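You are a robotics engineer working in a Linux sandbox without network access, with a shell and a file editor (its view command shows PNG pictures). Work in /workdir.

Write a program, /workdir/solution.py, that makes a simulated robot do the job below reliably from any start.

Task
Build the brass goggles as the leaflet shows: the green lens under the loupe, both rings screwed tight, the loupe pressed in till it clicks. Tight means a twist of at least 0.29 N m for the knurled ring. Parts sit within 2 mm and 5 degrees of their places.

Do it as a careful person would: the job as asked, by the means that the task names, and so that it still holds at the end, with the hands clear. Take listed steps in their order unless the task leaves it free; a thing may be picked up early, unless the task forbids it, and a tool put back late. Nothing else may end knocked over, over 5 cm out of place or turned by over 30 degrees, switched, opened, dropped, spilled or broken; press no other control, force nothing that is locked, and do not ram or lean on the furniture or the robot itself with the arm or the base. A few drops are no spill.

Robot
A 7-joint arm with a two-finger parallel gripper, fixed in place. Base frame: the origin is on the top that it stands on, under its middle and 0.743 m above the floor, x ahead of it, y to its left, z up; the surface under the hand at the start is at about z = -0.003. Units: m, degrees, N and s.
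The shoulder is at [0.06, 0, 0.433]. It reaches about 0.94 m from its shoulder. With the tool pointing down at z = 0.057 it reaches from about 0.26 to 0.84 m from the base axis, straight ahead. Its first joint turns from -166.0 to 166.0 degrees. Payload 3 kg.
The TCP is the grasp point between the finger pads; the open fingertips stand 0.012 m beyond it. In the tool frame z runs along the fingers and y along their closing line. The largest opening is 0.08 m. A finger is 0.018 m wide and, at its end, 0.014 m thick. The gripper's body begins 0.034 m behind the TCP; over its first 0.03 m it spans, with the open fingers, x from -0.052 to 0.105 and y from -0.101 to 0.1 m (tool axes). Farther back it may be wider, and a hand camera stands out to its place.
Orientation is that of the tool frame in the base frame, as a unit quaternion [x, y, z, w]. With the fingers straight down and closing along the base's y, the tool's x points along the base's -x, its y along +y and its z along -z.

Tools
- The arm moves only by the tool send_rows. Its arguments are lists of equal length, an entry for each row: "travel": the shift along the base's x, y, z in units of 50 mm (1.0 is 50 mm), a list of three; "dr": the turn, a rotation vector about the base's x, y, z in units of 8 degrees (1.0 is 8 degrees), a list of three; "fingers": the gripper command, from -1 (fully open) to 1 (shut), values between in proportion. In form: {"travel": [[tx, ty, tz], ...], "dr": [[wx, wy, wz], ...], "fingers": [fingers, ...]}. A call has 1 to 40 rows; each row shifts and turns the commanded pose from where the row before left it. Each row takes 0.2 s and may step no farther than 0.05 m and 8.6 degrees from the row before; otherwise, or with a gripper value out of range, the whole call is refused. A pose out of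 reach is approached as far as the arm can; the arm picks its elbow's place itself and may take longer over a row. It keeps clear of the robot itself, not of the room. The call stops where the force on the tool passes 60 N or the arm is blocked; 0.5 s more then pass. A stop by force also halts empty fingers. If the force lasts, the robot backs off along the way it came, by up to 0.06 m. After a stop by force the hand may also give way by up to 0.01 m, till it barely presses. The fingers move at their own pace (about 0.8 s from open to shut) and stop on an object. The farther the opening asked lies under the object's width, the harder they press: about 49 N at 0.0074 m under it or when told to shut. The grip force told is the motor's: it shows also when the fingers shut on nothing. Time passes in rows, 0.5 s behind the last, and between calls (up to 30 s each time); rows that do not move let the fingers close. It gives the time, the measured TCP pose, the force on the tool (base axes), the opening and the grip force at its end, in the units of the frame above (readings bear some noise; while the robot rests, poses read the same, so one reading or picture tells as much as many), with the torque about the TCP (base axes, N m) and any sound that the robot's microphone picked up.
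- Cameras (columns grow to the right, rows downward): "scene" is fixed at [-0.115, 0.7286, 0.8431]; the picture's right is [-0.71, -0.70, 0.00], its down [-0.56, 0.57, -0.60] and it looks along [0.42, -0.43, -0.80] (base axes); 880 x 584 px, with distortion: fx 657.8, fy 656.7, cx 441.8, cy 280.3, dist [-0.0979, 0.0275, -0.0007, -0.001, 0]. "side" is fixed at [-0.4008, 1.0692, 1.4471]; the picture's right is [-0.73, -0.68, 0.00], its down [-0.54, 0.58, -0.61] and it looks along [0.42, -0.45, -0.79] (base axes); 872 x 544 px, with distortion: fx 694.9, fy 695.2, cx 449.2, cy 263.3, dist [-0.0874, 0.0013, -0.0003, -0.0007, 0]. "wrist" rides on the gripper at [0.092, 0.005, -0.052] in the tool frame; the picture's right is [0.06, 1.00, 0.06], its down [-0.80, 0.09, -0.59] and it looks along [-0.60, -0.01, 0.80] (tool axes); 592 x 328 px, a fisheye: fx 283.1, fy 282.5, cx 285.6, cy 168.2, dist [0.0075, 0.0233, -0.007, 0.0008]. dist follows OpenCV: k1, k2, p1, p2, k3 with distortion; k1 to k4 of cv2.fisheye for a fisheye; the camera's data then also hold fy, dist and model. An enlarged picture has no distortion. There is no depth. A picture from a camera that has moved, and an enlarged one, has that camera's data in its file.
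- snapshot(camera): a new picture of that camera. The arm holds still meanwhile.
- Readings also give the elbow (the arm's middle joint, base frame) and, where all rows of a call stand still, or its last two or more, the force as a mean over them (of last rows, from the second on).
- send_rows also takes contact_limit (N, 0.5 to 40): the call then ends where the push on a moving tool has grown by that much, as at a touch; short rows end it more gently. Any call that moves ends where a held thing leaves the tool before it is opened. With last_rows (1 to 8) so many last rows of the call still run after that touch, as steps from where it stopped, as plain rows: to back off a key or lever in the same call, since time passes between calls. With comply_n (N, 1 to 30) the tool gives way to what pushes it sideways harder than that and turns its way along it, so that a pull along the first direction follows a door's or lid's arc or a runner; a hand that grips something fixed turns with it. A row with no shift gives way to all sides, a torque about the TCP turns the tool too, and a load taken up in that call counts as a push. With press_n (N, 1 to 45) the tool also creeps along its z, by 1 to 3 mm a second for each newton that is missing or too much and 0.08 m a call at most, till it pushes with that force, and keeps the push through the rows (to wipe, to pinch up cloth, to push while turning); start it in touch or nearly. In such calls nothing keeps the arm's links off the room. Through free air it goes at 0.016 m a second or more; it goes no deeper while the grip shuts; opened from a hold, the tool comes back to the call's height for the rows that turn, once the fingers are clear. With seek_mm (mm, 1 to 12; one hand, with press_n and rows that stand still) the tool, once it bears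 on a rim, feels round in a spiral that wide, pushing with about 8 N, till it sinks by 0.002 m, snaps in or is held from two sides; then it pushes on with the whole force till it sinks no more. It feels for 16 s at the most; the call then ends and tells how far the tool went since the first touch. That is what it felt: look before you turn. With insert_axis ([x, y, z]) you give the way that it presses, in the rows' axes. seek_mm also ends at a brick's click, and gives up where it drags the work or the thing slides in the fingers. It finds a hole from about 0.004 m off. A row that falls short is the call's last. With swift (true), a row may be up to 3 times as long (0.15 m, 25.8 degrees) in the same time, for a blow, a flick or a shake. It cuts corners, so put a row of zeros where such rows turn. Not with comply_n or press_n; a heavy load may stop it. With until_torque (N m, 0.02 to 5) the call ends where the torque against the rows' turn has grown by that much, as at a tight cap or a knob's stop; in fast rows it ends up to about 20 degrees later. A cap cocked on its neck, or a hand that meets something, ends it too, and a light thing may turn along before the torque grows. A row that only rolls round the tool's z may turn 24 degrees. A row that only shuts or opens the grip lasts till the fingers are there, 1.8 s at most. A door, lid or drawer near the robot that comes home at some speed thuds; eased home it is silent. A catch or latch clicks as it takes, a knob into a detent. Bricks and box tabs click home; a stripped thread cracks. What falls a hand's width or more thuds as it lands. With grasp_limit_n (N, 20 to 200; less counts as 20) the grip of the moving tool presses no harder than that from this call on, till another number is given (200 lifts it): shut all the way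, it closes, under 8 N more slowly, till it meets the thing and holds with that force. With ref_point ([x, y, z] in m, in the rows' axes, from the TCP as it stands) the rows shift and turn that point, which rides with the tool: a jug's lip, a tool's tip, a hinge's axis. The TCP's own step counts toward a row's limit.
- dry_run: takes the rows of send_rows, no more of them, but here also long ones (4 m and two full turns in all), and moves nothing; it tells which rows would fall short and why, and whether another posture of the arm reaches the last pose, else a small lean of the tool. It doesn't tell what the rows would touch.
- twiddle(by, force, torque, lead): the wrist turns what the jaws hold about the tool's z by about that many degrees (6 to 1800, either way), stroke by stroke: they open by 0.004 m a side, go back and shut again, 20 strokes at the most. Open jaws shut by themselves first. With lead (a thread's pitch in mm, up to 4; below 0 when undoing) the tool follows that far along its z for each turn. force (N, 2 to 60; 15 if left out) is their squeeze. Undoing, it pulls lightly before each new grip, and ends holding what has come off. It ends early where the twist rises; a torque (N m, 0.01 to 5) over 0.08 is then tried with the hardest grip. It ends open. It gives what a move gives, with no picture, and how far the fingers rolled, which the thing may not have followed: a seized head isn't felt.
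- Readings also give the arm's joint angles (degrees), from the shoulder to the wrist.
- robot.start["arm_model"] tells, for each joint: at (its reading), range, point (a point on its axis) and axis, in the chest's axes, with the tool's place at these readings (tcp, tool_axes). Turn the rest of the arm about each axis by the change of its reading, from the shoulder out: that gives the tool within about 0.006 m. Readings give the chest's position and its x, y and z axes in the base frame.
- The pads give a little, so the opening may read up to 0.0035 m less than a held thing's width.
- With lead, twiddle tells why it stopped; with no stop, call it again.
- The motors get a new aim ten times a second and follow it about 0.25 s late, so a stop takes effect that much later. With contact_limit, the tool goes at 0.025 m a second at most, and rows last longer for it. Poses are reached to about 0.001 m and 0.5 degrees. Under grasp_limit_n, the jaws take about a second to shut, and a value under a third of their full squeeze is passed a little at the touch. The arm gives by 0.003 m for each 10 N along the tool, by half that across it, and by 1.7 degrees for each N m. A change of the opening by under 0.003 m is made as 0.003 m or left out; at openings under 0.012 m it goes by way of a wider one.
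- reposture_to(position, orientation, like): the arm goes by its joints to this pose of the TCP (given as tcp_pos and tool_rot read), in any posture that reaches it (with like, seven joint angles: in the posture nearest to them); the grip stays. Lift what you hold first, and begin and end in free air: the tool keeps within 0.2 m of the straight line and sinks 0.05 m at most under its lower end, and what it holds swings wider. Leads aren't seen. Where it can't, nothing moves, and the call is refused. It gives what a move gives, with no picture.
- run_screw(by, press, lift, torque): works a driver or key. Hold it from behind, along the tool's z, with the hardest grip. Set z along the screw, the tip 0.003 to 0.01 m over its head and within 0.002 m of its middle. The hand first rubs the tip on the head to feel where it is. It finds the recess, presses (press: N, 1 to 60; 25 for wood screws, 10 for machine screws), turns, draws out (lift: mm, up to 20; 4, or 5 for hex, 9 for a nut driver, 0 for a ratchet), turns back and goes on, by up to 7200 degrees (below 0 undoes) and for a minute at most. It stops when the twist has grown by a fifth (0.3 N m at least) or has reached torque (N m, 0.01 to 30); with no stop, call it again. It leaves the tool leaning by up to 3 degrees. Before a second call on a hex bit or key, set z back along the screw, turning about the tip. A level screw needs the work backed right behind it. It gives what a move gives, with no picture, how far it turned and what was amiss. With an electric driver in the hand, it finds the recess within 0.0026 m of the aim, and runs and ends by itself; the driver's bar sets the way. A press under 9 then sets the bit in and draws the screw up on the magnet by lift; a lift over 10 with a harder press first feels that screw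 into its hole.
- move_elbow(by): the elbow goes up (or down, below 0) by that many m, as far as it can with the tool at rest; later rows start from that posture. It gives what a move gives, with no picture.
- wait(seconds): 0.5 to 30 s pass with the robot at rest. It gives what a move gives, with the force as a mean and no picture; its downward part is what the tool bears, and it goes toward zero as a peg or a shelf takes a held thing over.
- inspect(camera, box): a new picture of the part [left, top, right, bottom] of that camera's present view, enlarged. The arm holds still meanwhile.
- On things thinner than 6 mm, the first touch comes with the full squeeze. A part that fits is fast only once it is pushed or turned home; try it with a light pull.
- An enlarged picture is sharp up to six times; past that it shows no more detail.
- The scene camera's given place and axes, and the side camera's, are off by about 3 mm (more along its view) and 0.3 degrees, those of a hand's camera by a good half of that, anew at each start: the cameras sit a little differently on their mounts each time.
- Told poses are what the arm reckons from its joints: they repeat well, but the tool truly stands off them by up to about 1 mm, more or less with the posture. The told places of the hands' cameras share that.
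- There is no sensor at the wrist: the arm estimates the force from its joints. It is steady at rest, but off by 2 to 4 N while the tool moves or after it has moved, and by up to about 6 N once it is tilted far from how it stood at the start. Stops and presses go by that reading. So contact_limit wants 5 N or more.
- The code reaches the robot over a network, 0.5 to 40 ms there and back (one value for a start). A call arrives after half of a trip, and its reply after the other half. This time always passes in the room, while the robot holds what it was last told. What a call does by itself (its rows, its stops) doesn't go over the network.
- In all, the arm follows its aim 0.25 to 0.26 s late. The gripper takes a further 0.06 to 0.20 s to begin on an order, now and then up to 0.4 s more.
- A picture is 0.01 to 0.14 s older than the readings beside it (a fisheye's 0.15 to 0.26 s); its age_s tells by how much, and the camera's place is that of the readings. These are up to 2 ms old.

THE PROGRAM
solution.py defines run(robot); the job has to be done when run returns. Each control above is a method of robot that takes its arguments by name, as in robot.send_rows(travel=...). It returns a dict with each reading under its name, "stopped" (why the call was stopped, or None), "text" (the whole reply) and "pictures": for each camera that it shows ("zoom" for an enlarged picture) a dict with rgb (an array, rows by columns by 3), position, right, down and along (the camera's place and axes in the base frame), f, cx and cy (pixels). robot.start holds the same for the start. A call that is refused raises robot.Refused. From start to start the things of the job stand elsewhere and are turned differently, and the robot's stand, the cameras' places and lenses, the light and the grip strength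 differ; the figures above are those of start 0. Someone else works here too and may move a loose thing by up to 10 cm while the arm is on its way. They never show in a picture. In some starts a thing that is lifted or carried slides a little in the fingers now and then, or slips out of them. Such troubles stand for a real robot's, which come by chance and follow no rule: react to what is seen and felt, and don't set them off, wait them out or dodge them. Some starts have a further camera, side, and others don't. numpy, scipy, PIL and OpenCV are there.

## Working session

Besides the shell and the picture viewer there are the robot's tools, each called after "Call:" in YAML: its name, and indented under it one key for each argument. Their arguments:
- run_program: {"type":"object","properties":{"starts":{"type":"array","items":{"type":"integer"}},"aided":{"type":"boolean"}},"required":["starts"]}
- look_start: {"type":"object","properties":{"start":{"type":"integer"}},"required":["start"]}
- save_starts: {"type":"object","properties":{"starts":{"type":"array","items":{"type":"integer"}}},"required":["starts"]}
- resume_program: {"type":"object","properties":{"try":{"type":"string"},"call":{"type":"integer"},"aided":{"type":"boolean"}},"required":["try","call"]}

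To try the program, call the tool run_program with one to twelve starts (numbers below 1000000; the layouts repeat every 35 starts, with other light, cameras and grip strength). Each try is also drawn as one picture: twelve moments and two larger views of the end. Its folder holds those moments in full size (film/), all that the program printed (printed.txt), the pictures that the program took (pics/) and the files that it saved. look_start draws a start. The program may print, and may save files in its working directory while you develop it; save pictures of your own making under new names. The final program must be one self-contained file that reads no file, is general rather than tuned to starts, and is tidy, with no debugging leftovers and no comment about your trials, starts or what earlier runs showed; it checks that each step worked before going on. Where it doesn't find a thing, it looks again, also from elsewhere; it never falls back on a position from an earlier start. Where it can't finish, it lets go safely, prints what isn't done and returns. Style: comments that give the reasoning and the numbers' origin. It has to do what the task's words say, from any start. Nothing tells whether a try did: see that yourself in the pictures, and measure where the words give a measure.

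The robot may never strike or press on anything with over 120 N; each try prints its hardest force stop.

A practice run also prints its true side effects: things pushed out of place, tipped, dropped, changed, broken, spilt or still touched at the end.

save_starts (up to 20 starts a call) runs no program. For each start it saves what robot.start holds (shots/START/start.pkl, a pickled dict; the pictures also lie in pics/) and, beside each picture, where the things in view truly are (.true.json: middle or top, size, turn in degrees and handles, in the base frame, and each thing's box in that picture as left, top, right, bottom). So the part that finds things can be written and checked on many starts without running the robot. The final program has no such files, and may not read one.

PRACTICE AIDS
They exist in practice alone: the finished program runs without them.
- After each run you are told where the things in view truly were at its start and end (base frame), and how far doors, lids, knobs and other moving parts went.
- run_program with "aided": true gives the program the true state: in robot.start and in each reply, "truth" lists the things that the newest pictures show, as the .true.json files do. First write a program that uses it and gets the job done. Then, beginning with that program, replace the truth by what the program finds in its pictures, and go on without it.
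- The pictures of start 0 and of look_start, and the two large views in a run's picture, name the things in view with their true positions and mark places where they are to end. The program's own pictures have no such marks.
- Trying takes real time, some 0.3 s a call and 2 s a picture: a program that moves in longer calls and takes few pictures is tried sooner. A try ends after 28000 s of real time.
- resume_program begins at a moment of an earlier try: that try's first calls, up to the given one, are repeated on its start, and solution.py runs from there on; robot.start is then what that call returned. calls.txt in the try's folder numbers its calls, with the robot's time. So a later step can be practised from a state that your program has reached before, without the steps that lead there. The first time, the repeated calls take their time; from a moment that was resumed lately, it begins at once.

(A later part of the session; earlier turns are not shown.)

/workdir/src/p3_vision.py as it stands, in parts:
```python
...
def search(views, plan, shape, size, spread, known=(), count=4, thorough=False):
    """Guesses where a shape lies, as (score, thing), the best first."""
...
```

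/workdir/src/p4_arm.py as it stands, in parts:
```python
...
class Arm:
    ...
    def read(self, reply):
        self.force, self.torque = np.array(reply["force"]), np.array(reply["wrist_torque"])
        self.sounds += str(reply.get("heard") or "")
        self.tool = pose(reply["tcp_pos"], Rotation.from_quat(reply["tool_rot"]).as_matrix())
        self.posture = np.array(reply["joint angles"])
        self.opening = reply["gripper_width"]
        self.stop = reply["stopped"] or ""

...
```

Call:
run_program:
  starts: [1,2,3,7,16,20,25,31,32,33]

```text
start 1: the program ran to its end; ended at 1069 s after 488 calls; force stops 0; side effects: none; picture: runs/015_start1/film.png
truly, at the start (base frame, m): 
truly, at the end (base frame, m): red lens middle [0.307, 0.468, 0.032], turned -39.0 degrees; lens guard middle [0.307, 0.468, 0.038], turned 146.0 degrees; green lens middle [0.3, 0.389, 0.032], turned 66.0 degrees; lens guard middle [0.3, 0.389, 0.038], turned -34.0 degrees; knurled ring middle [0.307, 0.468, 0.037], turned -60.0 degrees; knurled ring middle [0.3, 0.389, 0.037], turned -20.0 degrees; clip-on loupe middle [0.393, 0.101, 0.012], turned -12.0 degrees; goggle frame middle [0.306, 0.429, 0.019], turned -95.0 degrees; leaflet middle [0.605, 0.391, 0.131], turned -97.0 degrees
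Stopped because the hand cannot get at the loupe. Not done: click the loupe in; take the hand away

start 2: the program ran to its end; ended at 1032 s after 494 calls; force stops 0; side effects: none; picture: runs/015_start2/film.png
truly, at the start (base frame, m): red lens middle [0.0, -0.204, 0.001], turned 128.0 degrees; lens guard middle [0.187, -0.559, -0.001], turned -58.0 degrees; green lens middle [0.102, -0.789, 0.001], turned -59.0 degrees; lens guard middle [0.175, -0.369, -0.001], turned 122.0 degrees; knurled ring middle [0.287, -0.679, 0.003], turned 63.0 degrees; knurled ring middle [-0.164, -0.521, 0.003], turned 163.0 degrees; clip-on loupe middle [0.131, -0.463, 0.004], turned 59.0 degrees; goggle frame middle [0.089, -0.581, 0.018], turned 132.0 degrees; rivet box middle [-0.272, -0.219, 0.019], turned -141.0 degrees
truly, at the end (base frame, m): red lens middle [0.116, -0.608, 0.031], turned -103.0 degrees; lens guard middle [0.115, -0.608, 0.037], turned -111.0 degrees; green lens middle [0.065, -0.55, 0.031], turned -95.0 degrees; lens guard middle [0.066, -0.55, 0.037], turned 71.0 degrees; knurled ring middle [0.115, -0.608, 0.036], turned 168.0 degrees; knurled ring middle [0.066, -0.55, 0.036], turned 74.0 degrees; clip-on loupe middle [0.131, -0.463, 0.004], turned 59.0 degrees; goggle frame middle [0.088, -0.581, 0.018], turned 131.0 degrees; leaflet middle [-0.075, -0.84, 0.117], turned 138.0 degrees; offcut box middle [0.416, -0.924, 0.024], turned -148.0 degrees
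Stopped because the hand cannot get at the loupe. Not done: click the loupe in; take the hand away

start 3: the program ran to its end; ended at 1484 s after 498 calls; force stops 0; side effects: none; picture: runs/015_start3/film.png
truly, at the start (base frame, m): red lens middle [0.266, 0.206, -0.001], turned -68.0 degrees; lens guard middle [0.398, 0.403, -0.003], turned 167.0 degrees; green lens middle [0.24, 0.321, -0.001], turned 100.0 degrees; lens guard middle [0.362, 0.554, -0.003], turned -173.0 degrees; knurled ring middle [0.298, 0.737, 0.001], turned 68.0 degrees; knurled ring middle [0.104, 0.48, 0.001], turned -71.0 degrees; clip-on loupe middle [0.381, 0.526, 0.005], turned -161.0 degrees; gold filament spool middle [0.548, 0.055, 0.023], turned -104.0 degrees; rivet box middle [0.288, -0.001, 0.017], turned 5.0 degrees; leaflet middle [0.562, 0.433, 0.129], turned -92.0 degrees
truly, at the end (base frame, m): red lens middle [0.266, 0.206, -0.001], turned -68.0 degrees; lens guard middle [0.398, 0.403, -0.003], turned 167.0 degrees; green lens middle [0.24, 0.321, -0.001], turned 100.0 degrees; lens guard middle [0.362, 0.554, -0.003], turned -173.0 degrees; knurled ring middle [0.298, 0.737, 0.001], turned 68.0 degrees; knurled ring middle [0.104, 0.48, 0.001], turned -71.0 degrees; clip-on loupe middle [0.381, 0.526, 0.005], turned -161.0 degrees; goggle frame middle [0.285, 0.488, 0.015], turned -93.0 degrees; leaflet middle [0.562, 0.433, 0.129], turned -92.0 degrees
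Stopped because the loupe is nowhere to be seen. Not done: set the green lens in its cup; set the red lens in its cup; put a guard over the green lens; put a guard over the red lens; screw a ring over the green lens; screw a ring over the red lens; click the loupe in; take the hand away

start 7: the program ran to its end; ended at 837 s after 437 calls; force stops 0; side effects: none; picture: runs/015_start7/film.png
truly, at the start (base frame, m): red lens middle [0.152, 0.327, 0.002], turned -177.0 degrees; lens guard middle [0.117, 0.503, -0.001], turned 5.0 degrees; green lens middle [0.332, 0.677, 0.002], turned -78.0 degrees; lens guard middle [0.192, 0.444, -0.001], turned 6.0 degrees; knurled ring middle [0.403, 0.525, 0.003], turned -84.0 degrees; knurled ring middle [0.416, 0.461, 0.003], turned -90.0 degrees; clip-on loupe middle [0.379, 0.2, 0.013], turned -7.0 degrees; goggle frame middle [0.284, 0.524, 0.018], turned -87.0 degrees
truly, at the end (base frame, m): red lens middle [0.28, 0.559, 0.03], turned -136.0 degrees; lens guard middle [0.28, 0.56, 0.035], turned -28.0 degrees; green lens middle [0.283, 0.488, 0.03], turned -71.0 degrees; lens guard middle [0.283, 0.489, 0.035], turned -28.0 degrees; knurled ring middle [0.283, 0.489, 0.034], turned -31.0 degrees; knurled ring middle [0.28, 0.56, 0.034], turned 149.0 degrees; clip-on loupe middle [0.292, 0.48, 0.037], turned -87.0 degrees; goggle frame middle [0.284, 0.524, 0.018], turned -88.0 degrees; leaflet middle [0.57, 0.596, 0.125], turned -88.0 degrees
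The goggles are built.

start 16: the program ran to its end; ended at 381 s after 162 calls; force stops 0; side effects: none; picture: runs/015_start16/film.png
truly, at the start (base frame, m): red lens middle [0.267, -0.323, 0.008], turned -163.0 degrees; lens guard middle [0.186, -0.102, 0.006], turned 66.0 degrees; green lens middle [0.157, -0.196, 0.008], turned -50.0 degrees; lens guard middle [0.374, -0.123, 0.006], turned -30.0 degrees; knurled ring middle [0.297, 0.138, 0.01], turned -48.0 degrees; knurled ring middle [0.373, -0.483, 0.01], turned -82.0 degrees; clip-on loupe middle [0.186, -0.42, 0.011], turned -114.0 degrees; rivet box middle [0.279, -0.602, 0.024], turned -6.0 degrees
truly, at the end (base frame, m): red lens middle [0.281, -0.05, 0.041], turned -58.0 degrees; lens guard middle [0.186, -0.102, 0.006], turned 66.0 degrees; green lens middle [0.276, -0.132, 0.041], turned -36.0 degrees; lens guard middle [0.374, -0.123, 0.006], turned -30.0 degrees; knurled ring middle [0.297, 0.138, 0.01], turned -48.0 degrees; knurled ring middle [0.373, -0.483, 0.01], turned -82.0 degrees; clip-on loupe middle [0.186, -0.42, 0.011], turned -114.0 degrees; goggle frame middle [0.281, -0.091, 0.027], turned -93.0 degrees; leaflet middle [0.554, -0.053, 0.125], turned -87.0 degrees
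Stopped because the hand cannot get at the first guard. Not done: put a guard over the green lens; put a guard over the red lens; screw a ring over the green lens; screw a ring over the red lens; click the loupe in; take the hand away

start 20: the program ran to its end; ended at 724 s after 390 calls; force stops 0; side effects: none; picture: runs/015_start20/film.png
truly, at the start (base frame, m): red lens middle [0.255, 0.613, 0.005], turned 125.0 degrees; lens guard middle [0.172, 0.735, 0.003], turned -99.0 degrees; green lens middle [0.295, 0.1, 0.005], turned 98.0 degrees; lens guard middle [0.374, 0.296, 0.003], turned -159.0 degrees; knurled ring middle [0.383, 0.734, 0.007], turned -15.0 degrees; knurled ring middle [0.297, 0.204, 0.007], turned 85.0 degrees; clip-on loupe middle [0.467, 0.215, 0.007], turned 96.0 degrees; goggle frame middle [0.337, 0.48, 0.023], turned -91.0 degrees
truly, at the end (base frame, m): red lens middle [0.335, 0.52, 0.036], turned 112.0 degrees; lens guard middle [0.335, 0.52, 0.042], turned -92.0 degrees; green lens middle [0.333, 0.442, 0.036], turned -141.0 degrees; lens guard middle [0.333, 0.441, 0.042], turned -150.0 degrees; knurled ring middle [0.335, 0.52, 0.04], turned 132.0 degrees; knurled ring middle [0.333, 0.441, 0.04], turned -116.0 degrees; clip-on loupe middle [0.342, 0.432, 0.044], turned -92.0 degrees; goggle frame middle [0.337, 0.48, 0.023], turned -92.0 degrees; leaflet middle [0.631, 0.451, 0.121], turned -89.0 degrees
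The goggles are built.

start 25: the program ran to its end; ended at 807 s after 398 calls; force stops 0; side effects: none; picture: runs/015_start25/film.png
truly, at the start (base frame, m): red lens middle [0.629, 0.051, 0.003], turned -138.0 degrees; lens guard middle [0.51, -0.017, 0.001], turned 163.0 degrees; green lens middle [0.422, 0.172, 0.003], turned -146.0 degrees; lens guard middle [0.34, 0.009, 0.001], turned -31.0 degrees; knurled ring middle [0.746, 0.272, 0.005], turned -59.0 degrees; knurled ring middle [0.714, 0.119, 0.005], turned 78.0 degrees; clip-on loupe middle [0.301, 0.043, 0.006], turned -101.0 degrees; goggle frame middle [0.542, 0.12, 0.021], turned -132.0 degrees; leaflet middle [0.818, -0.027, 0.12], turned -134.0 degrees
truly, at the end (base frame, m): red lens middle [0.566, 0.151, 0.035], turned -165.0 degrees; lens guard middle [0.512, 0.092, 0.041], turned 167.0 degrees; green lens middle [0.512, 0.092, 0.035], turned -159.0 degrees; lens guard middle [0.329, 0.009, 0.001], turned -28.0 degrees; knurled ring middle [0.746, 0.272, 0.005], turned -59.0 degrees; knurled ring middle [0.714, 0.119, 0.005], turned 78.0 degrees; clip-on loupe middle [0.286, 0.037, 0.006], turned -104.0 degrees; goggle frame middle [0.541, 0.12, 0.021], turned -133.0 degrees; rivet box middle [0.225, -0.288, 0.018], turned -50.0 degrees
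Stopped because the fingers met something on their way to the loupe. Not done: put a guard over the red lens; screw a ring over the green lens; screw a ring over the red lens; click the loupe in; take the hand away

start 31: the program ran to its end; ended at 1645 s after 1017 calls; force stops 0; side effects: none; picture: runs/015_start31/film.png
truly, at the start (base frame, m): red lens middle [0.527, 0.239, 0.004], turned 102.0 degrees; lens guard middle [0.184, -0.045, 0.001], turned 36.0 degrees; green lens middle [0.61, 0.116, 0.004], turned -62.0 degrees; lens guard middle [0.527, 0.019, 0.001], turned 97.0 degrees; knurled ring middle [0.418, 0.316, 0.006], turned -159.0 degrees; knurled ring middle [0.712, 0.108, 0.006], turned 99.0 degrees; clip-on loupe middle [0.237, -0.212, 0.006], turned -26.0 degrees; goggle frame middle [0.437, 0.089, 0.022], turned -133.0 degrees; leaflet middle [0.584, -0.163, 0.12], turned -130.0 degrees
truly, at the end (base frame, m): red lens middle [0.407, 0.237, 0.034], turned -85.0 degrees; lens guard middle [0.399, 0.148, 0.009], turned 42.0 degrees; green lens middle [0.419, 0.314, 0.027], turned 151.0 degrees; lens guard middle [0.419, 0.314, 0.032], turned -48.0 degrees; knurled ring middle [0.419, 0.314, 0.037], turned -165.0 degrees; knurled ring middle [0.712, 0.108, 0.006], turned 99.0 degrees; clip-on loupe middle [0.237, -0.212, 0.006], turned -26.0 degrees; gold filament spool middle [0.365, -0.451, 0.026], turned -158.0 degrees; leaflet middle [0.584, -0.163, 0.12], turned -130.0 degrees; rivet box middle [0.113, -0.308, 0.023], turned -39.0 degrees
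Stopped because the first ring is nowhere to be seen. Not done: screw a ring over the green lens; screw a ring over the red lens; click the loupe in; take the hand away

start 32: the program ran to its end; ended at 1050 s after 563 calls; force stops 0; side effects: none; picture: runs/015_start32/film.png
truly, at the start (base frame, m): red lens middle [0.038, -0.326, 0.008], turned -125.0 degrees; lens guard middle [0.154, -0.638, 0.005], turned 136.0 degrees; green lens middle [0.474, -0.573, 0.008], turned -99.0 degrees; lens guard middle [-0.006, -0.565, 0.005], turned -153.0 degrees; knurled ring middle [0.323, -0.773, 0.009], turned 106.0 degrees; knurled ring middle [0.06, -0.598, 0.009], turned 42.0 degrees; clip-on loupe middle [0.123, -0.334, 0.01], turned -25.0 degrees; rivet box middle [-0.186, -0.266, 0.024], turned -125.0 degrees; goggle frame middle [0.2, -0.547, 0.026], turned 139.0 degrees; leaflet middle [-0.026, -0.742, 0.133], turned 136.0 degrees; gold filament spool middle [-0.323, -0.463, 0.031], turned 129.0 degrees
truly, at the end (base frame, m): red lens middle [0.232, -0.572, 0.04], turned -104.0 degrees; lens guard middle [0.171, -0.517, 0.046], turned 73.0 degrees; green lens middle [0.17, -0.518, 0.04], turned -179.0 degrees; lens guard middle [0.232, -0.571, 0.046], turned -104.0 degrees; knurled ring middle [0.232, -0.572, 0.045], turned 23.0 degrees; knurled ring middle [0.171, -0.517, 0.045], turned 76.0 degrees; clip-on loupe middle [-0.072, -0.444, 0.042], turned 49.0 degrees; rivet box middle [-0.186, -0.266, 0.024], turned -125.0 degrees; gold filament spool middle [-0.323, -0.463, 0.031], turned 129.0 degrees; goggle frame middle [0.199, -0.547, 0.026], turned 138.0 degrees; leaflet middle [-0.026, -0.742, 0.133], turned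 136.0 degrees
Stopped because the hand finds no room there. Not done: click the loupe in; take the hand away

start 33: the program ran to its end; ended at 1470 s after 673 calls; force stops 0; side effects: none; picture: runs/015_start33/film.png
truly, at the start (base frame, m): red lens middle [0.312, 0.757, 0.001], turned 125.0 degrees; lens guard middle [0.434, 0.727, -0.002], turned -13.0 degrees; green lens middle [0.461, 0.59, 0.001], turned -137.0 degrees; lens guard middle [0.237, 0.39, -0.002], turned -96.0 degrees; knurled ring middle [0.227, 0.608, 0.002], turned -70.0 degrees; knurled ring middle [0.454, 0.37, 0.002], turned 105.0 degrees; clip-on loupe middle [0.282, 0.294, 0.003], turned 26.0 degrees
truly, at the end (base frame, m): red lens middle [0.335, 0.553, 0.029], turned 107.0 degrees; lens guard middle [0.335, 0.552, 0.035], turned -145.0 degrees; green lens middle [0.33, 0.48, 0.029], turned -132.0 degrees; lens guard middle [0.331, 0.48, 0.035], turned -103.0 degrees; knurled ring middle [0.33, 0.48, 0.033], turned 159.0 degrees; knurled ring middle [0.334, 0.553, 0.033], turned -3.0 degrees; clip-on loupe middle [0.339, 0.471, 0.037], turned -93.0 degrees; goggle frame middle [0.335, 0.516, 0.017], turned -93.0 degrees; leaflet middle [0.626, 0.473, 0.127], turned -96.0 degrees
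The goggles are built.
```

```bash
cd /workdir; python3 dev/sum.py 015 | cut -c1-330
```

```text
015_start1 Stopped because the hand cannot get at the loupe. Not done: click the loupe 2259s #4=0.28(loupe) #5=0.28(loupe) #6=0.30(loupe) #7=0.27(loupe) #8=0.24(loupe) #9=0.22(loupe) #10=0.26(loupe) #11=0.28(loupe) #12=0.24(loupe) #13=0.29(loupe) #14=0.26(loupe) #15=0.29(loupe) #16=0.29(loupe) #17=0.30(loupe) #18=0.22(loupe) #19
   @158 the hand finds no room there 
   @158 the hand finds no room there 
   @158 the hand finds no room there 
   @158 the hand finds no room there #22=0.26(loupe) #23=0.31(loupe) #24=0.36(loupe) #25=0.22(loupe) #26=0.33(loupe) #27=0.34(loupe) #28=0.27(loupe) #29=0.27(loupe) #30=0.24(loupe) #31=0.24(loupe) #32=0.22(loupe) #33=0.20(loupe) #34=0.24(loupe) #35=0.20(loupe) #36=0.34(loupe) #37=0.19(loupe) #38=0.20(loupe) #39=0.20(loupe) #40=0
   @224 the red lens is no longer where it was #49=0.61(red) REF@265 REF@265 #57=0.64(lens) #65=0.61(lens) #73=0.64(knurled) T0.72 #90=0.54(knurled) T0.62 #93=0.59(knurled) 
   @474 the hand finds no room there LAY@474 
   @474 the hand finds no room there 
   @474 the hand cannot get at the loupe 
   @477 the hand finds no room there LAY@477 
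   @477 the hand finds no room there 
   @477 the hand cannot get at the loupe 
   @480 the hand finds no room there LAY@480 
   @480 the hand finds no room there 
   @480 the hand cannot get at the loupe 
   @483 the hand finds no room there LAY@483 
   @483 the hand finds no room there 
   @483 the hand cannot get at the loupe rss287 cpu485
015_start2 Stopped because the hand cannot get at the loupe. Not done: click the loupe 2048s #4=0.24(loupe) #5=0.28(loupe) #6=0.32(loupe) #7=0.24(loupe) #8=0.35(loupe) #9=0.26(loupe) #10=0.28(loupe) #11=0.32(loupe) #12=0.25(loupe) #13=0.27(loupe) #14=0.28(loupe) #15=0.30(loupe) #16=0.28(loupe) #17=0.24(loupe) #18=0.33(loupe) #33
   @282 the fingers missed the second guard #43=0.59(lens) #53=0.59(knurled) #59=0.56(knurled) @352 first ring False [2.4 0.4 1. ] tilt0.3 #62=0.53(knurled) T0.79 #67=0.58(knurled) @430 second ring False [-0.9 0.6 -1.6] tilt0.3 #76=0.52(knurled) T0.99 Tmax0.95 
   @482 the hand finds no room there LAY@482 
   @482 the hand finds no room there 
   @482 the hand cannot get at the loupe 
   @485 the hand finds no room there LAY@485 
   @485 the hand finds no room there 
   @485 the hand cannot get at the loupe 
   @488 the hand finds no room there LAY@488 
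   @488 the hand finds no room there 
   @488 the hand cannot get at the loupe 
   @491 the hand finds no room there LAY@491 
   @491 the hand finds no room there 
   @491 the hand cannot get at the loupe rss310 cpu400
015_start3 Stopped because the loupe is nowhere to be seen. Not done: set the green le 2629s #5=0.59(lens) #6=0.29(loupe) #7=0.34(loupe) #8=0.33(loupe) #9=0.34(loupe) #10=0.36(loupe) #11=0.27(loupe) #12=0.32(loupe) #13=0.31(loupe) #14=0.30(loupe) #15=0.28(loupe) #16=0.27(loupe) #17=0.31(loupe) #18=0.28(loupe) #19=0.29(loupe) #20
   @126 the hand finds no room there 
   @126 the hand finds no room there 
   @126 the hand finds no room there 
   @126 the hand finds no room there #29=0.29(loupe) #30=0.32(loupe) #31=0.29(loupe) #32=0.26(loupe) #33=0.27(loupe) #34=0.36(loupe) #35=0.25(loupe) #36=0.37(loupe) #37=0.25(loupe) #38=0.26(loupe) #39=0.33(loupe) #40=0.30(loupe) #41=0.36(loupe) #42=0.35(loupe) #43=0.37(loupe) #44=0.27(loupe) #45=0.24(loupe) #46=0.22(loupe) #47=0
   @215 the loupe is nowhere to be seen 
   @219 the hand finds no room there 
   @219 the hand finds no room there 
   @219 the hand finds no room there 
   @219 the hand finds no room there #52=0.28(loupe) #53=0.34(loupe) #54=0.27(loupe) #55=0.28(loupe) #56=0.37(loupe) #57=0.31(loupe) #58=0.35(loupe) #59=0.36(loupe) #60=0.30(loupe) #61=0.36(loupe) #62=0.32(loupe) #63=0.35(loupe) #64=0.30(loupe) #65=0.30(loupe) #66=0.22(loupe) #67=0.34(loupe) #68=0.29(loupe) #69=0.23(loupe) #70=0
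   @308 the loupe is nowhere to be seen 
   @312 the hand finds no room there 
   @312 the hand finds no room there 
   @312 the hand finds no room there 
   @312 the hand finds no room there #74=0.25(loupe) #75=0.35(loupe) #76=0.38(loupe) #77=0.28(loupe) #78=0.33(loupe) #79=0.24(loupe) #80=0.36(loupe) #81=0.26(loupe) #82=0.40(loupe) #83=0.27(loupe) #84=0.30(loupe) #85=0.23(loupe) #86=0.33(loupe) #87=0.32(loupe) #88=0.25(loupe) #89=0.26(loupe) #90=0.35(loupe) #91=0.32(loupe) #92=0
   @401 the loupe is nowhere to be seen 
   @405 the hand finds no room there 
   @405 the hand finds no room there 
   @405 the hand finds no room there 
   @405 the hand finds no room there #96=0.27(loupe) #97=0.28(loupe) #98=0.27(loupe) #99=0.26(loupe) #100=0.35(loupe) #101=0.26(loupe) #102=0.24(loupe) #103=0.28(loupe) #104=0.31(loupe) #105=0.32(loupe) #106=0.34(loupe) #107=0.24(loupe) #108=0.30(loupe) #109=0.36(loupe) #110=0.31(loupe) #111=0.27(loupe) #112=0.37(loupe) #113=0.3
   @494 the loupe is nowhere to be seen rss288 cpu979
015_start7 OK 1495s #4=0.22(loupe) #5=0.16(loupe) #6=0.36(loupe) 
   @137 the fingers missed the red lens #39=0.50(knurled) #45=0.64(knurled) T0.79 #50=0.53(knurled) T0.82 cost20.5@368 snap@429(20.0) rss273 cpu225
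015_start16 Stopped because the hand cannot get at the first guard. Not done: put a gua 1063s #4=0.59(loupe) 
   @150 the hand finds no room there LAY@150 
   @150 the hand finds no room there 
   @150 the hand finds no room there 
   @150 the hand finds no room there 
   @150 the hand finds no room there 
   @150 the hand cannot get at the first guard 
   @153 the hand finds no room there LAY@153 
   @153 the hand finds no room there 
   @153 the hand finds no room there 
   @153 the hand finds no room there 
   @153 the hand finds no room there 
   @153 the hand cannot get at the first guard 
   @156 the hand finds no room there LAY@156 
   @156 the hand finds no room there 
   @156 the hand finds no room there 
   @156 the hand finds no room there 
   @156 the hand finds no room there 
   @156 the hand cannot get at the first guard 
   @159 the hand finds no room there LAY@159 
   @159 the hand finds no room there 
   @159 the hand finds no room there 
   @159 the hand finds no room there 
   @159 the hand finds no room there 
   @159 the hand cannot get at the first guard rss304 cpu223
015_start20 OK 1254s #4=0.17(loupe) #5=0.33(loupe) #6=0.21(loupe) #7=0.64(loupe) #21=0.55(lens) #29=0.59(lens) #37=0.50(knurled) #43=0.53(knurled) T0.77 #46=0.58(knurled) #54=0.60(knurled) T0.77 #57=0.49(knurled) snap@382(10.4) rss288 cpu179
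015_start25 Stopped because the fingers met something on their way to the loupe. Not do 1590s #5=0.52(lens) #6=0.24(loupe) #7=0.23(loupe) #8=0.22(loupe) #9=0.33(loupe) #10=0.30(loupe) #11=0.24(loupe) #12=0.34(loupe) #13=0.50(loupe) #28=0.55(lens) 
   @180 the first guard has shifted #30=0.54(lens) 
   @262 the loupe does not go into its seat 
   @268 the part slipped out of the fingers 
   @298 the fingers met something on their way to the loupe 
   @330 the fingers met something on their way to the loupe #53=0.61(loupe) 
   @362 the fingers met something on their way to the loupe 
   @394 the fingers met something on their way to the loupe rss307 cpu329
015_start31 Stopped because the first ring is nowhere to be seen. Not done: screw a rin 2133s #3=0.64(loupe) REF@104 #4=0.58(lens) #5=0.51(lens) #6=0.58(loupe) 
   @123 the green lens has shifted #13=0.63(green) @152 green lens False [-1. 0.8 1. ] tilt7.6 #15=0.56(green) #23=0.64(lens) 
   @218 the fingers met something on their way to the second guard REF@247 #32=0.62(lens) #33=0.58(lens) 
   @256 the fingers met something on their way to the second guard REF@285 #37=0.55(lens) #47=0.62(knurled) 
   @368 the first ring does not go into its seat #59=0.42(knurled) #60=0.37(knurled) #61=0.37(knurled) #62=0.36(knurled) #63=0.33(knurled) #64=0.27(knurled) #65=0.36(knurled) #66=0.39(knurled) #67=0.25(knurled) #68=0.24(knurled) #69=0.25(knurled) #70=0.27(knurled) #71=0.34(knurled) #72=0.34(knurled) #73=0.37(knurled) #74=0.34(kn
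   @533 the first ring is nowhere to be seen #139=0.40(knurled) #140=0.40(knurled) #141=0.38(knurled) #142=0.36(knurled) #143=0.38(knurled) #144=0.36(knurled) #145=0.29(knurled) #146=0.26(knurled) #147=0.26(knurled) #148=0.28(knurled) #149=0.36(knurled) #150=0.32(knurled) #151=0.35(knurled) #152=0.36(knurled) #153=0.40(knurled) 
   @701 the first ring is nowhere to be seen #219=0.41(knurled) #220=0.37(knurled) #221=0.31(knurled) #222=0.32(knurled) #223=0.40(knurled) #224=0.40(knurled) #225=0.27(knurled) #226=0.27(knurled) #227=0.35(knurled) #228=0.32(knurled) #229=0.35(knurled) #230=0.25(knurled) #231=0.38(knurled) #232=0.33(knurled) #233=0.31(knurled) 
   @819 the hand finds no room there #279=0.33(knurled) #280=0.32(knurled) #281=0.30(knurled) #282=0.32(knurled) #283=0.34(knurled) #284=0.42(knurled) #285=0.36(knurled) #286=0.31(knurled) 
   @854 the first ring is nowhere to be seen #287=0.43(knurled) #288=0.36(knurled) #289=0.43(knurled) #290=0.38(knurled) #291=0.30(knurled) #292=0.33(knurled) #293=0.34(knurled) #294=0.32(knurled) #295=0.41(knurled) #296=0.31(knurled) #297=0.32(knurled) #298=0.27(knurled) #299=0.27(knurled) #300=0.23(knurled) #301=0.39(knurled) 
   @1011 the first ring is nowhere to be seen rss296 cpu457
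015_start32 Stopped because the hand finds no room there. Not done: click the loupe in; 1798s #26=0.62(lens) #34=0.56(knurled) T0.74 #51=0.63(knurled) T0.74 #54=0.64(knurled) #58=0.43(loupe) 
   @360 the loupe is not in the fingers as it was taken #63=0.58(loupe) 
   @455 the hand finds no room there #73=0.37(loupe) #74=0.65(loupe) 
   @489 the hand finds no room there #77=0.32(loupe) 
   @523 the hand finds no room there #81=0.34(loupe) 
   @557 the hand finds no room there rss312 cpu310
015_start33 OK 2582s #4=0.25(loupe) #5=0.30(loupe) #6=0.31(loupe) #7=0.21(loupe) #8=0.32(loupe) #9=0.22(loupe) #10=0.28(loupe) #11=0.15(loupe) #12=0.32(loupe) #13=0.29(loupe) #14=0.22(loupe) #15=0.27(loupe) #16=0.25(loupe) #17=0.28(loupe) #18=0.31(loupe) #19=0.28(loupe) #20=0.23(loupe) #21=0.30(loupe) #22=0.26(loupe) #23=0.21(lo
   @159 the hand finds no room there 
   @159 the hand finds no room there 
   @159 the hand finds no room there 
   @159 the hand finds no room there #26=0.23(loupe) #27=0.24(loupe) #28=0.40(loupe) #29=0.23(loupe) #30=0.29(loupe) #31=0.27(loupe) #32=0.31(loupe) #33=0.26(loupe) #34=0.31(loupe) #35=0.20(loupe) #36=0.27(loupe) #37=0.25(loupe) #38=0.25(loupe) #39=0.22(loupe) #40=0.22(loupe) #41=0.24(loupe) #42=0.33(loupe) #43=0.29(loupe) #44=0
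   @205 the loupe is nowhere to be seen 
   @252 the hand finds no room there 
   @252 the hand finds no room there 
   @252 the hand finds no room there 
   @252 the hand finds no room there #52=0.26(loupe) #53=0.32(loupe) #54=0.26(loupe) #55=0.30(loupe) #56=0.23(loupe) #57=0.35(loupe) #58=0.20(loupe) #59=0.23(loupe) #60=0.23(loupe) #61=0.21(loupe) #62=0.38(loupe) #63=0.26(loupe) #64=0.28(loupe) #65=0.25(loupe) #66=0.28(loupe) #67=0.65(loupe) 
   @319 the red lens has shifted #98=0.58(knurled) T0.88 #107=0.55(knurled) #109=0.56(knurled) T0.83 #118=0.60(knurled) cost15.0@546 
   @554 the part slipped out of the fingers cost19.2@576 snap@656(28.8) @663 loupe False [-1.2 -0. -0.2] tilt0.4 #133=0.64(loupe) rss282 cpu604
```

```bash
cd /workdir && cat > dev/sum.py <<'E'
import sys,glob,re
for d in sorted(sum([glob.glob(f'/workdir/runs/{r}*') for r in sys.argv[1:]],[]),key=lambda d:int(d.split('start')[1])):
    L=open(d+'/out.txt').read().split('\n'); o=[]; prev=''; bad=0; last=None; good=[]
    for l in L:
        w=l.split()
        if len(w)<3: continue
        if w[2]=='SETBACK':
            s=' '.join(w[4:])[:60].replace('fingers met something on their way to the','met').replace('hand finds no room there','noroom')
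            if s!=last: o.append('[@%s %s]'%(w[1],s))
            last=s
        if w[2]=='MEAS':
            if w[3]=='True': good.append(float(w[4]))
            else: bad+=1
        if w[2]=='AT' and 'False' in l: o.append('@%s %s'%(w[1],' '.join(w[3:]).replace('False ','')))
        if w[2]=='TWIST': o.append('T'+w[3])
        if w[2]=='END': o.append('rss%s cpu%s'%(w[4],w[6]))
        if w[2:4]==['STEP','lay_out']: o.append('LAY@'+w[1])
        if w[2]=='DROP': o.append('DROP@'+w[1])
        if 'heard' in l: o.append(re.search(r"heard': '([^']*)",l)[1]+'@%s(%s)'%(w[1],prev))
        m=re.search(r'F \[.*?, .*?, (\S+)\]',l)
        if m: prev=m[1]
        if 'Traceback' in l: o.append('CRASH '+L[-4][:100])
    print(d.split('/')[-1],open(d+'/printed.txt').read().strip()[:60].replace('The goggles are built.','OK'),'%ss'%[l for l in L if re.match(r' *\d+ +\d+ ',l)][-1].split()[0],'miss%d'%bad,'low',sorted(good)[:2],*(o if len(o)<16 else o[:12]+['...']+o[-3:]))
E
awk '$2>=316 && $2<=375' runs/015_start31/out.txt | grep -v weigh | cut -c1-200 | head -60
```

```text
 777 316 FIT#43 0.84 goggle frame [434.5  89.8  -6.5] tilt0.0 yaw-131.2 d [ 0.1 -1.7 -0.4] r [0.  0.  1.3] s1.050
 777 316 FIT#44 0.97 lens guard [460.9 120.2  33.3] tilt0.1 yaw-132.7 d [-0.5 -1.  -1.6] r [ 0.   0.2 -0. ] s1.050
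 779 316 FIT#45 0.74 lens guard [460.8 120.2  44.2] tilt180.0 yaw-132.7 d [-0.   0.  -0.6] r [0.1 0.1 0. ] s1.050
 779 316 AT second guard True [-0.3 -0.2 -0.1] tilt0.1
 779 316 STEP screw_on first ring 0
 779 316 STEP mount first ring 0
 789 319 FIT#46 0.93 knurled ring [417.7 316.5  -6.3] tilt0.3 yaw3.2 d [ 0.3  0.  -1.9] r [ 0.2  0.2 -0. ] s1.050
 790 319 FIT#47 0.62 knurled ring [417.4 316.8  12.7] tilt179.3 yaw3.2 d [-0.3  0.3 -1. ] r [-0.9 -0.5  0. ] s1.050
 790 320 send t469 [0. 0. 0.] r0  p [417.6 316.3  76.5] F [2.2, 0.7, 0.1] Tz -0.05 w63.8/0 
 791 321 send t472 [  0.3   0.  -58.8] r-0 {'contact_limit': 7} p [417.7 316.3  17.9] F [2.6, 1.8, -1.4] Tz -0.02 w63.8/0 
 792 322 send t474 [ 0.   0.  -8.1] r0 {'contact_limit': 7} p [417.7 316.8   9.9] F [2.8, 0.3, 0.9] Tz 0.14 w63.8/0 
 793 323 send t475 [0. 0. 0.] r0 {'grasp_limit_n': 35} p [418.  316.5   9.9] F [1.6, 0.3, -0.3] Tz -0.07 w52.5/29 
 794 324 send t476 [ 0.1 -0.2 40. ] r0  p [417.5 316.4  50. ] F [1.1, 2.1, -2.1] Tz -0.13 w52.5/30 
 796 326 FIT#48 0.85 knurled ring [417.2 315.7  35.5] tilt0.1 yaw3.3 d [-0.3 -0.7  1.7] r [-0.2 -0.   0. ] s1.050
 799 327 repo t479   p [417.6 316.7 109.7] F [3.0, 2.7, 0.5] Tz -0.15 w52.5/29 
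 803 328 repo t484   p [407.7  59.2 110.3] F [1.4, 1.3, -0.9] Tz -0.13 w52.5/30 
 803 329 repo t485   p [407.6  58.8  81. ] F [1.1, 0.3, 0.2] Tz -0.07 w52.5/30 
 812 331 FIT#49 0.65 goggle frame [434.5  91.4  -7.2] tilt0.0 yaw-131.8 d [-0.1  1.7 -0.7] r [ 0.   0.  -0.5] s1.050
 815 333 FIT#50 0.86 knurled ring [408.3  60.1  67.2] tilt0.2 yaw148.9 d [ 0.1 -0.   0.2] r [-0.  0.  0.] s1.050
 816 334 send t490 [ -0.4   1.9 -19.7] r-0 {'contact_limit': 7} p [406.9  61.   61. ] F [0.4, 0.5, 2.5] Tz -0.01 w52.5/30 
 821 335 send t493 [  0.    0.  -16.6] r0 {'contact_limit': 9} p [407.7  61.1  48.9] F [1.5, -0.3, -1.5] Tz -0.08 w52.0/30 {'stopped': "stopped in row 11: TOUCH
 825 336 send t494 [-0.7 -0.1 31.7] r0  p [405.9  61.4  80.5] F [2.4, 0.9, -3.0] Tz -0.16 w52.0/30 
 830 337 repo t496   p [406.3  61.5  80.5] F [2.7, 1.3, -2.0] Tz -0.05 w52.0/30 
 838 339 FIT#51 0.63 goggle frame [432.   91.   -7.6] tilt0.0 yaw-131.6 d [-2.5 -0.4 -0.4] r [0.  0.  0.2] s1.050
 842 341 FIT#52 0.80 knurled ring [407.   61.1  65.7] tilt0.2 yaw138.4 d [-0.3 -0.8 -0.8] r [-0.   0.2  0. ] s1.050
 844 342 send t501 [ -2.    0.2 -18.7] r0 {'contact_limit': 7} p [404.6  61.3  61.6] F [0.5, 0.8, 0.5] Tz -0.25 w52.0/29 
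 846 343 send t502 [  0.    0.  -16.6] r0 {'contact_limit': 9} p [404.7  61.8  60.4] F [-0.6, 1.3, 2.9] Tz -0.25 w52.0/29 {'stopped': "stopped in row 3: TOUCH
 848 344 send t504 [ 0.3 -0.4 20.4] r0  p [405.1  61.2  80.1] F [0.5, 0.2, -1.8] Tz -0.12 w52.0/30 
 853 345 repo t506   p [404.9  61.6  80.8] F [2.4, 0.8, -1.9] Tz -0.07 w52.0/29 
 863 347 FIT#53 0.29 goggle frame [431.4  89.1  -6.9] tilt0.0 yaw-129.3 d [-0.6 -1.9  0.7] r [0.  0.  2.3] s1.050
 867 349 FIT#54 0.84 knurled ring [406.1  61.7  66.9] tilt0.7 yaw98.7 d [0.9 0.7 0.8] r [ 0.6 -0.1 -0. ] s1.050
 870 350 send t511 [ -1.2  -0.5 -19.6] r0 {'contact_limit': 7} p [403.7  61.4  60.8] F [1.2, 1.0, -0.5] Tz 0.08 w52.0/29 
 872 351 send t512 [  0.    0.  -16.6] r0 {'contact_limit': 9} p [403.4  61.4  60.5] F [0.4, 0.7, -1.6] Tz 0.1 w52.0/30 {'stopped': "stopped in row 4: TOUCH
 874 352 send t513 [ 0.6 -0.3 19.7] r0  p [404.5  60.9  79.7] F [3.5, 1.2, -2.9] Tz -0.17 w52.0/30 
 878 353 repo t515   p [404.4  60.8  79.9] F [2.4, 1.5, -3.8] Tz -0.14 w52.0/30 
 887 355 FIT#55 0.47 goggle frame [429.4  91.7  -7.4] tilt0.0 yaw-134.2 d [-2.6  0.7  0.1] r [ 0.   0.  -2.6] s1.050
 891 357 FIT#56 0.84 knurled ring [405.8  60.8  65.9] tilt0.3 yaw98.7 d [-0.1 -0.1  0.1] r [ 0.1 -0.  -0. ] s1.050
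 893 358 send t520 [ -0.1  -0.1 -19.1] r0 {'contact_limit': 7} p [403.8  60.7  60.6] F [1.7, 1.0, -1.8] Tz -0.05 w52.0/29 
 895 359 send t521 [  0.    0.  -16.6] r0 {'contact_limit': 9} p [403.5  60.8  60.3] F [1.9, 1.1, -2.8] Tz -0.16 w52.0/29 {'stopped': "stopped in row 4: TOUCH
 897 360 send t522 [ 0.4  0.3 19.8] r-0  p [404.1  61.2  79.8] F [1.9, 0.9, -3.5] Tz -0.09 w52.0/30 
 900 361 repo t524   p [404.1  61.1  79.7] F [2.1, 0.8, -3.6] Tz -0.1 w52.0/30 
 909 363 FIT#57 0.47 goggle frame [428.6  93.4  -5.8] tilt0.0 yaw-134.1 d [-3.4  2.4  1.7] r [ 0.   0.  -2.5] s1.050
 913 365 FIT#58 0.86 knurled ring [405.8  61.   65.8] tilt0.1 yaw98.2 d [-0.  -0.3  0.2] r [ 0.1  0.  -0. ] s1.050
 915 366 send t529 [  0.1   0.  -19. ] r0 {'contact_limit': 7} p [403.7  61.3  61.1] F [2.5, 0.0, -1.6] Tz 0.0 w52.0/29 
 917 367 send t530 [  0.    0.  -16.6] r0 {'contact_limit': 9} p [403.6  61.4  60.3] F [0.8, 0.4, 0.5] Tz 0.03 w52.0/29 {'stopped': "stopped in row 2: TOUCH
 919 368 send t531 [ 0.4 -0.3 19.9] r0  p [403.6  61.1  80.5] F [0.1, 1.2, -3.0] Tz -0.06 w52.0/30 
 919 368 SETBACK the first ring does not go into its seat
 923 370 repo t534   p [403.3  60.2 110.1] F [3.4, 1.2, -3.7] Tz -0.06 w52.0/30 
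 940 371 repo t539   p [417.6 316.4 109.7] F [0.7, 0.2, 0.2] Tz -0.05 w52.0/30 
 943 372 repo t540   p [418.5 316.2  41.1] F [1.3, 1.6, 1.4] Tz -0.1 w52.0/30 
 945 373 send t541 [ -0.   0. -30.] r0 {'contact_limit': 7} p [418.2 316.1  41. ] F [1.2, 0.8, 0.7] Tz -0.13 w52.0/29 {'stopped': "stopped in row 2: TOUCH
 947 374 send t542 [0. 0. 0.] r0  p [418.2 316.   41. ] F [1.8, 0.5, 0.3] Tz -0.16 w62.0/0 
 948 375 send t544 [ 0.  0. 50.] r0  p [417.9 316.5  91.3] F [1.5, -1.5, -0.5] Tz -0.02 w62.0/0 
```

```bash
cd /workdir && wc -l src/*.py dev/*.py && ls
```

```text
    94 src/p1_head.py
   217 src/p2_shapes.py
   477 src/p3_vision.py
   137 src/p4_arm.py
   163 src/p5_pilot.py
   202 src/p6_scout.py
   411 src/p7_job.py
    54 dev/base.py
    82 dev/dbg.py
    29 dev/e1.py
    30 dev/e2.py
    27 dev/e3.py
    30 dev/e4.py
    23 dev/e5.py
    10 dev/ed.py
     8 dev/g1.py
    24 dev/g2.py
    80 dev/g3.py
    37 dev/g4.py
    34 dev/geo.py
    12 dev/h1.py
    19 dev/k1.py
     5 dev/last.py
    17 dev/lib.py
    16 dev/mont.py
    20 dev/p1.py
    13 dev/s1.py
    15 dev/s2.py
    42 dev/st.py
    23 dev/sum.py
    17 dev/t1.py
     8 dev/top.py
    11 dev/x1.py
  2387 total
dev
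my
pics
runs
shots
solution.py
src
start0
```

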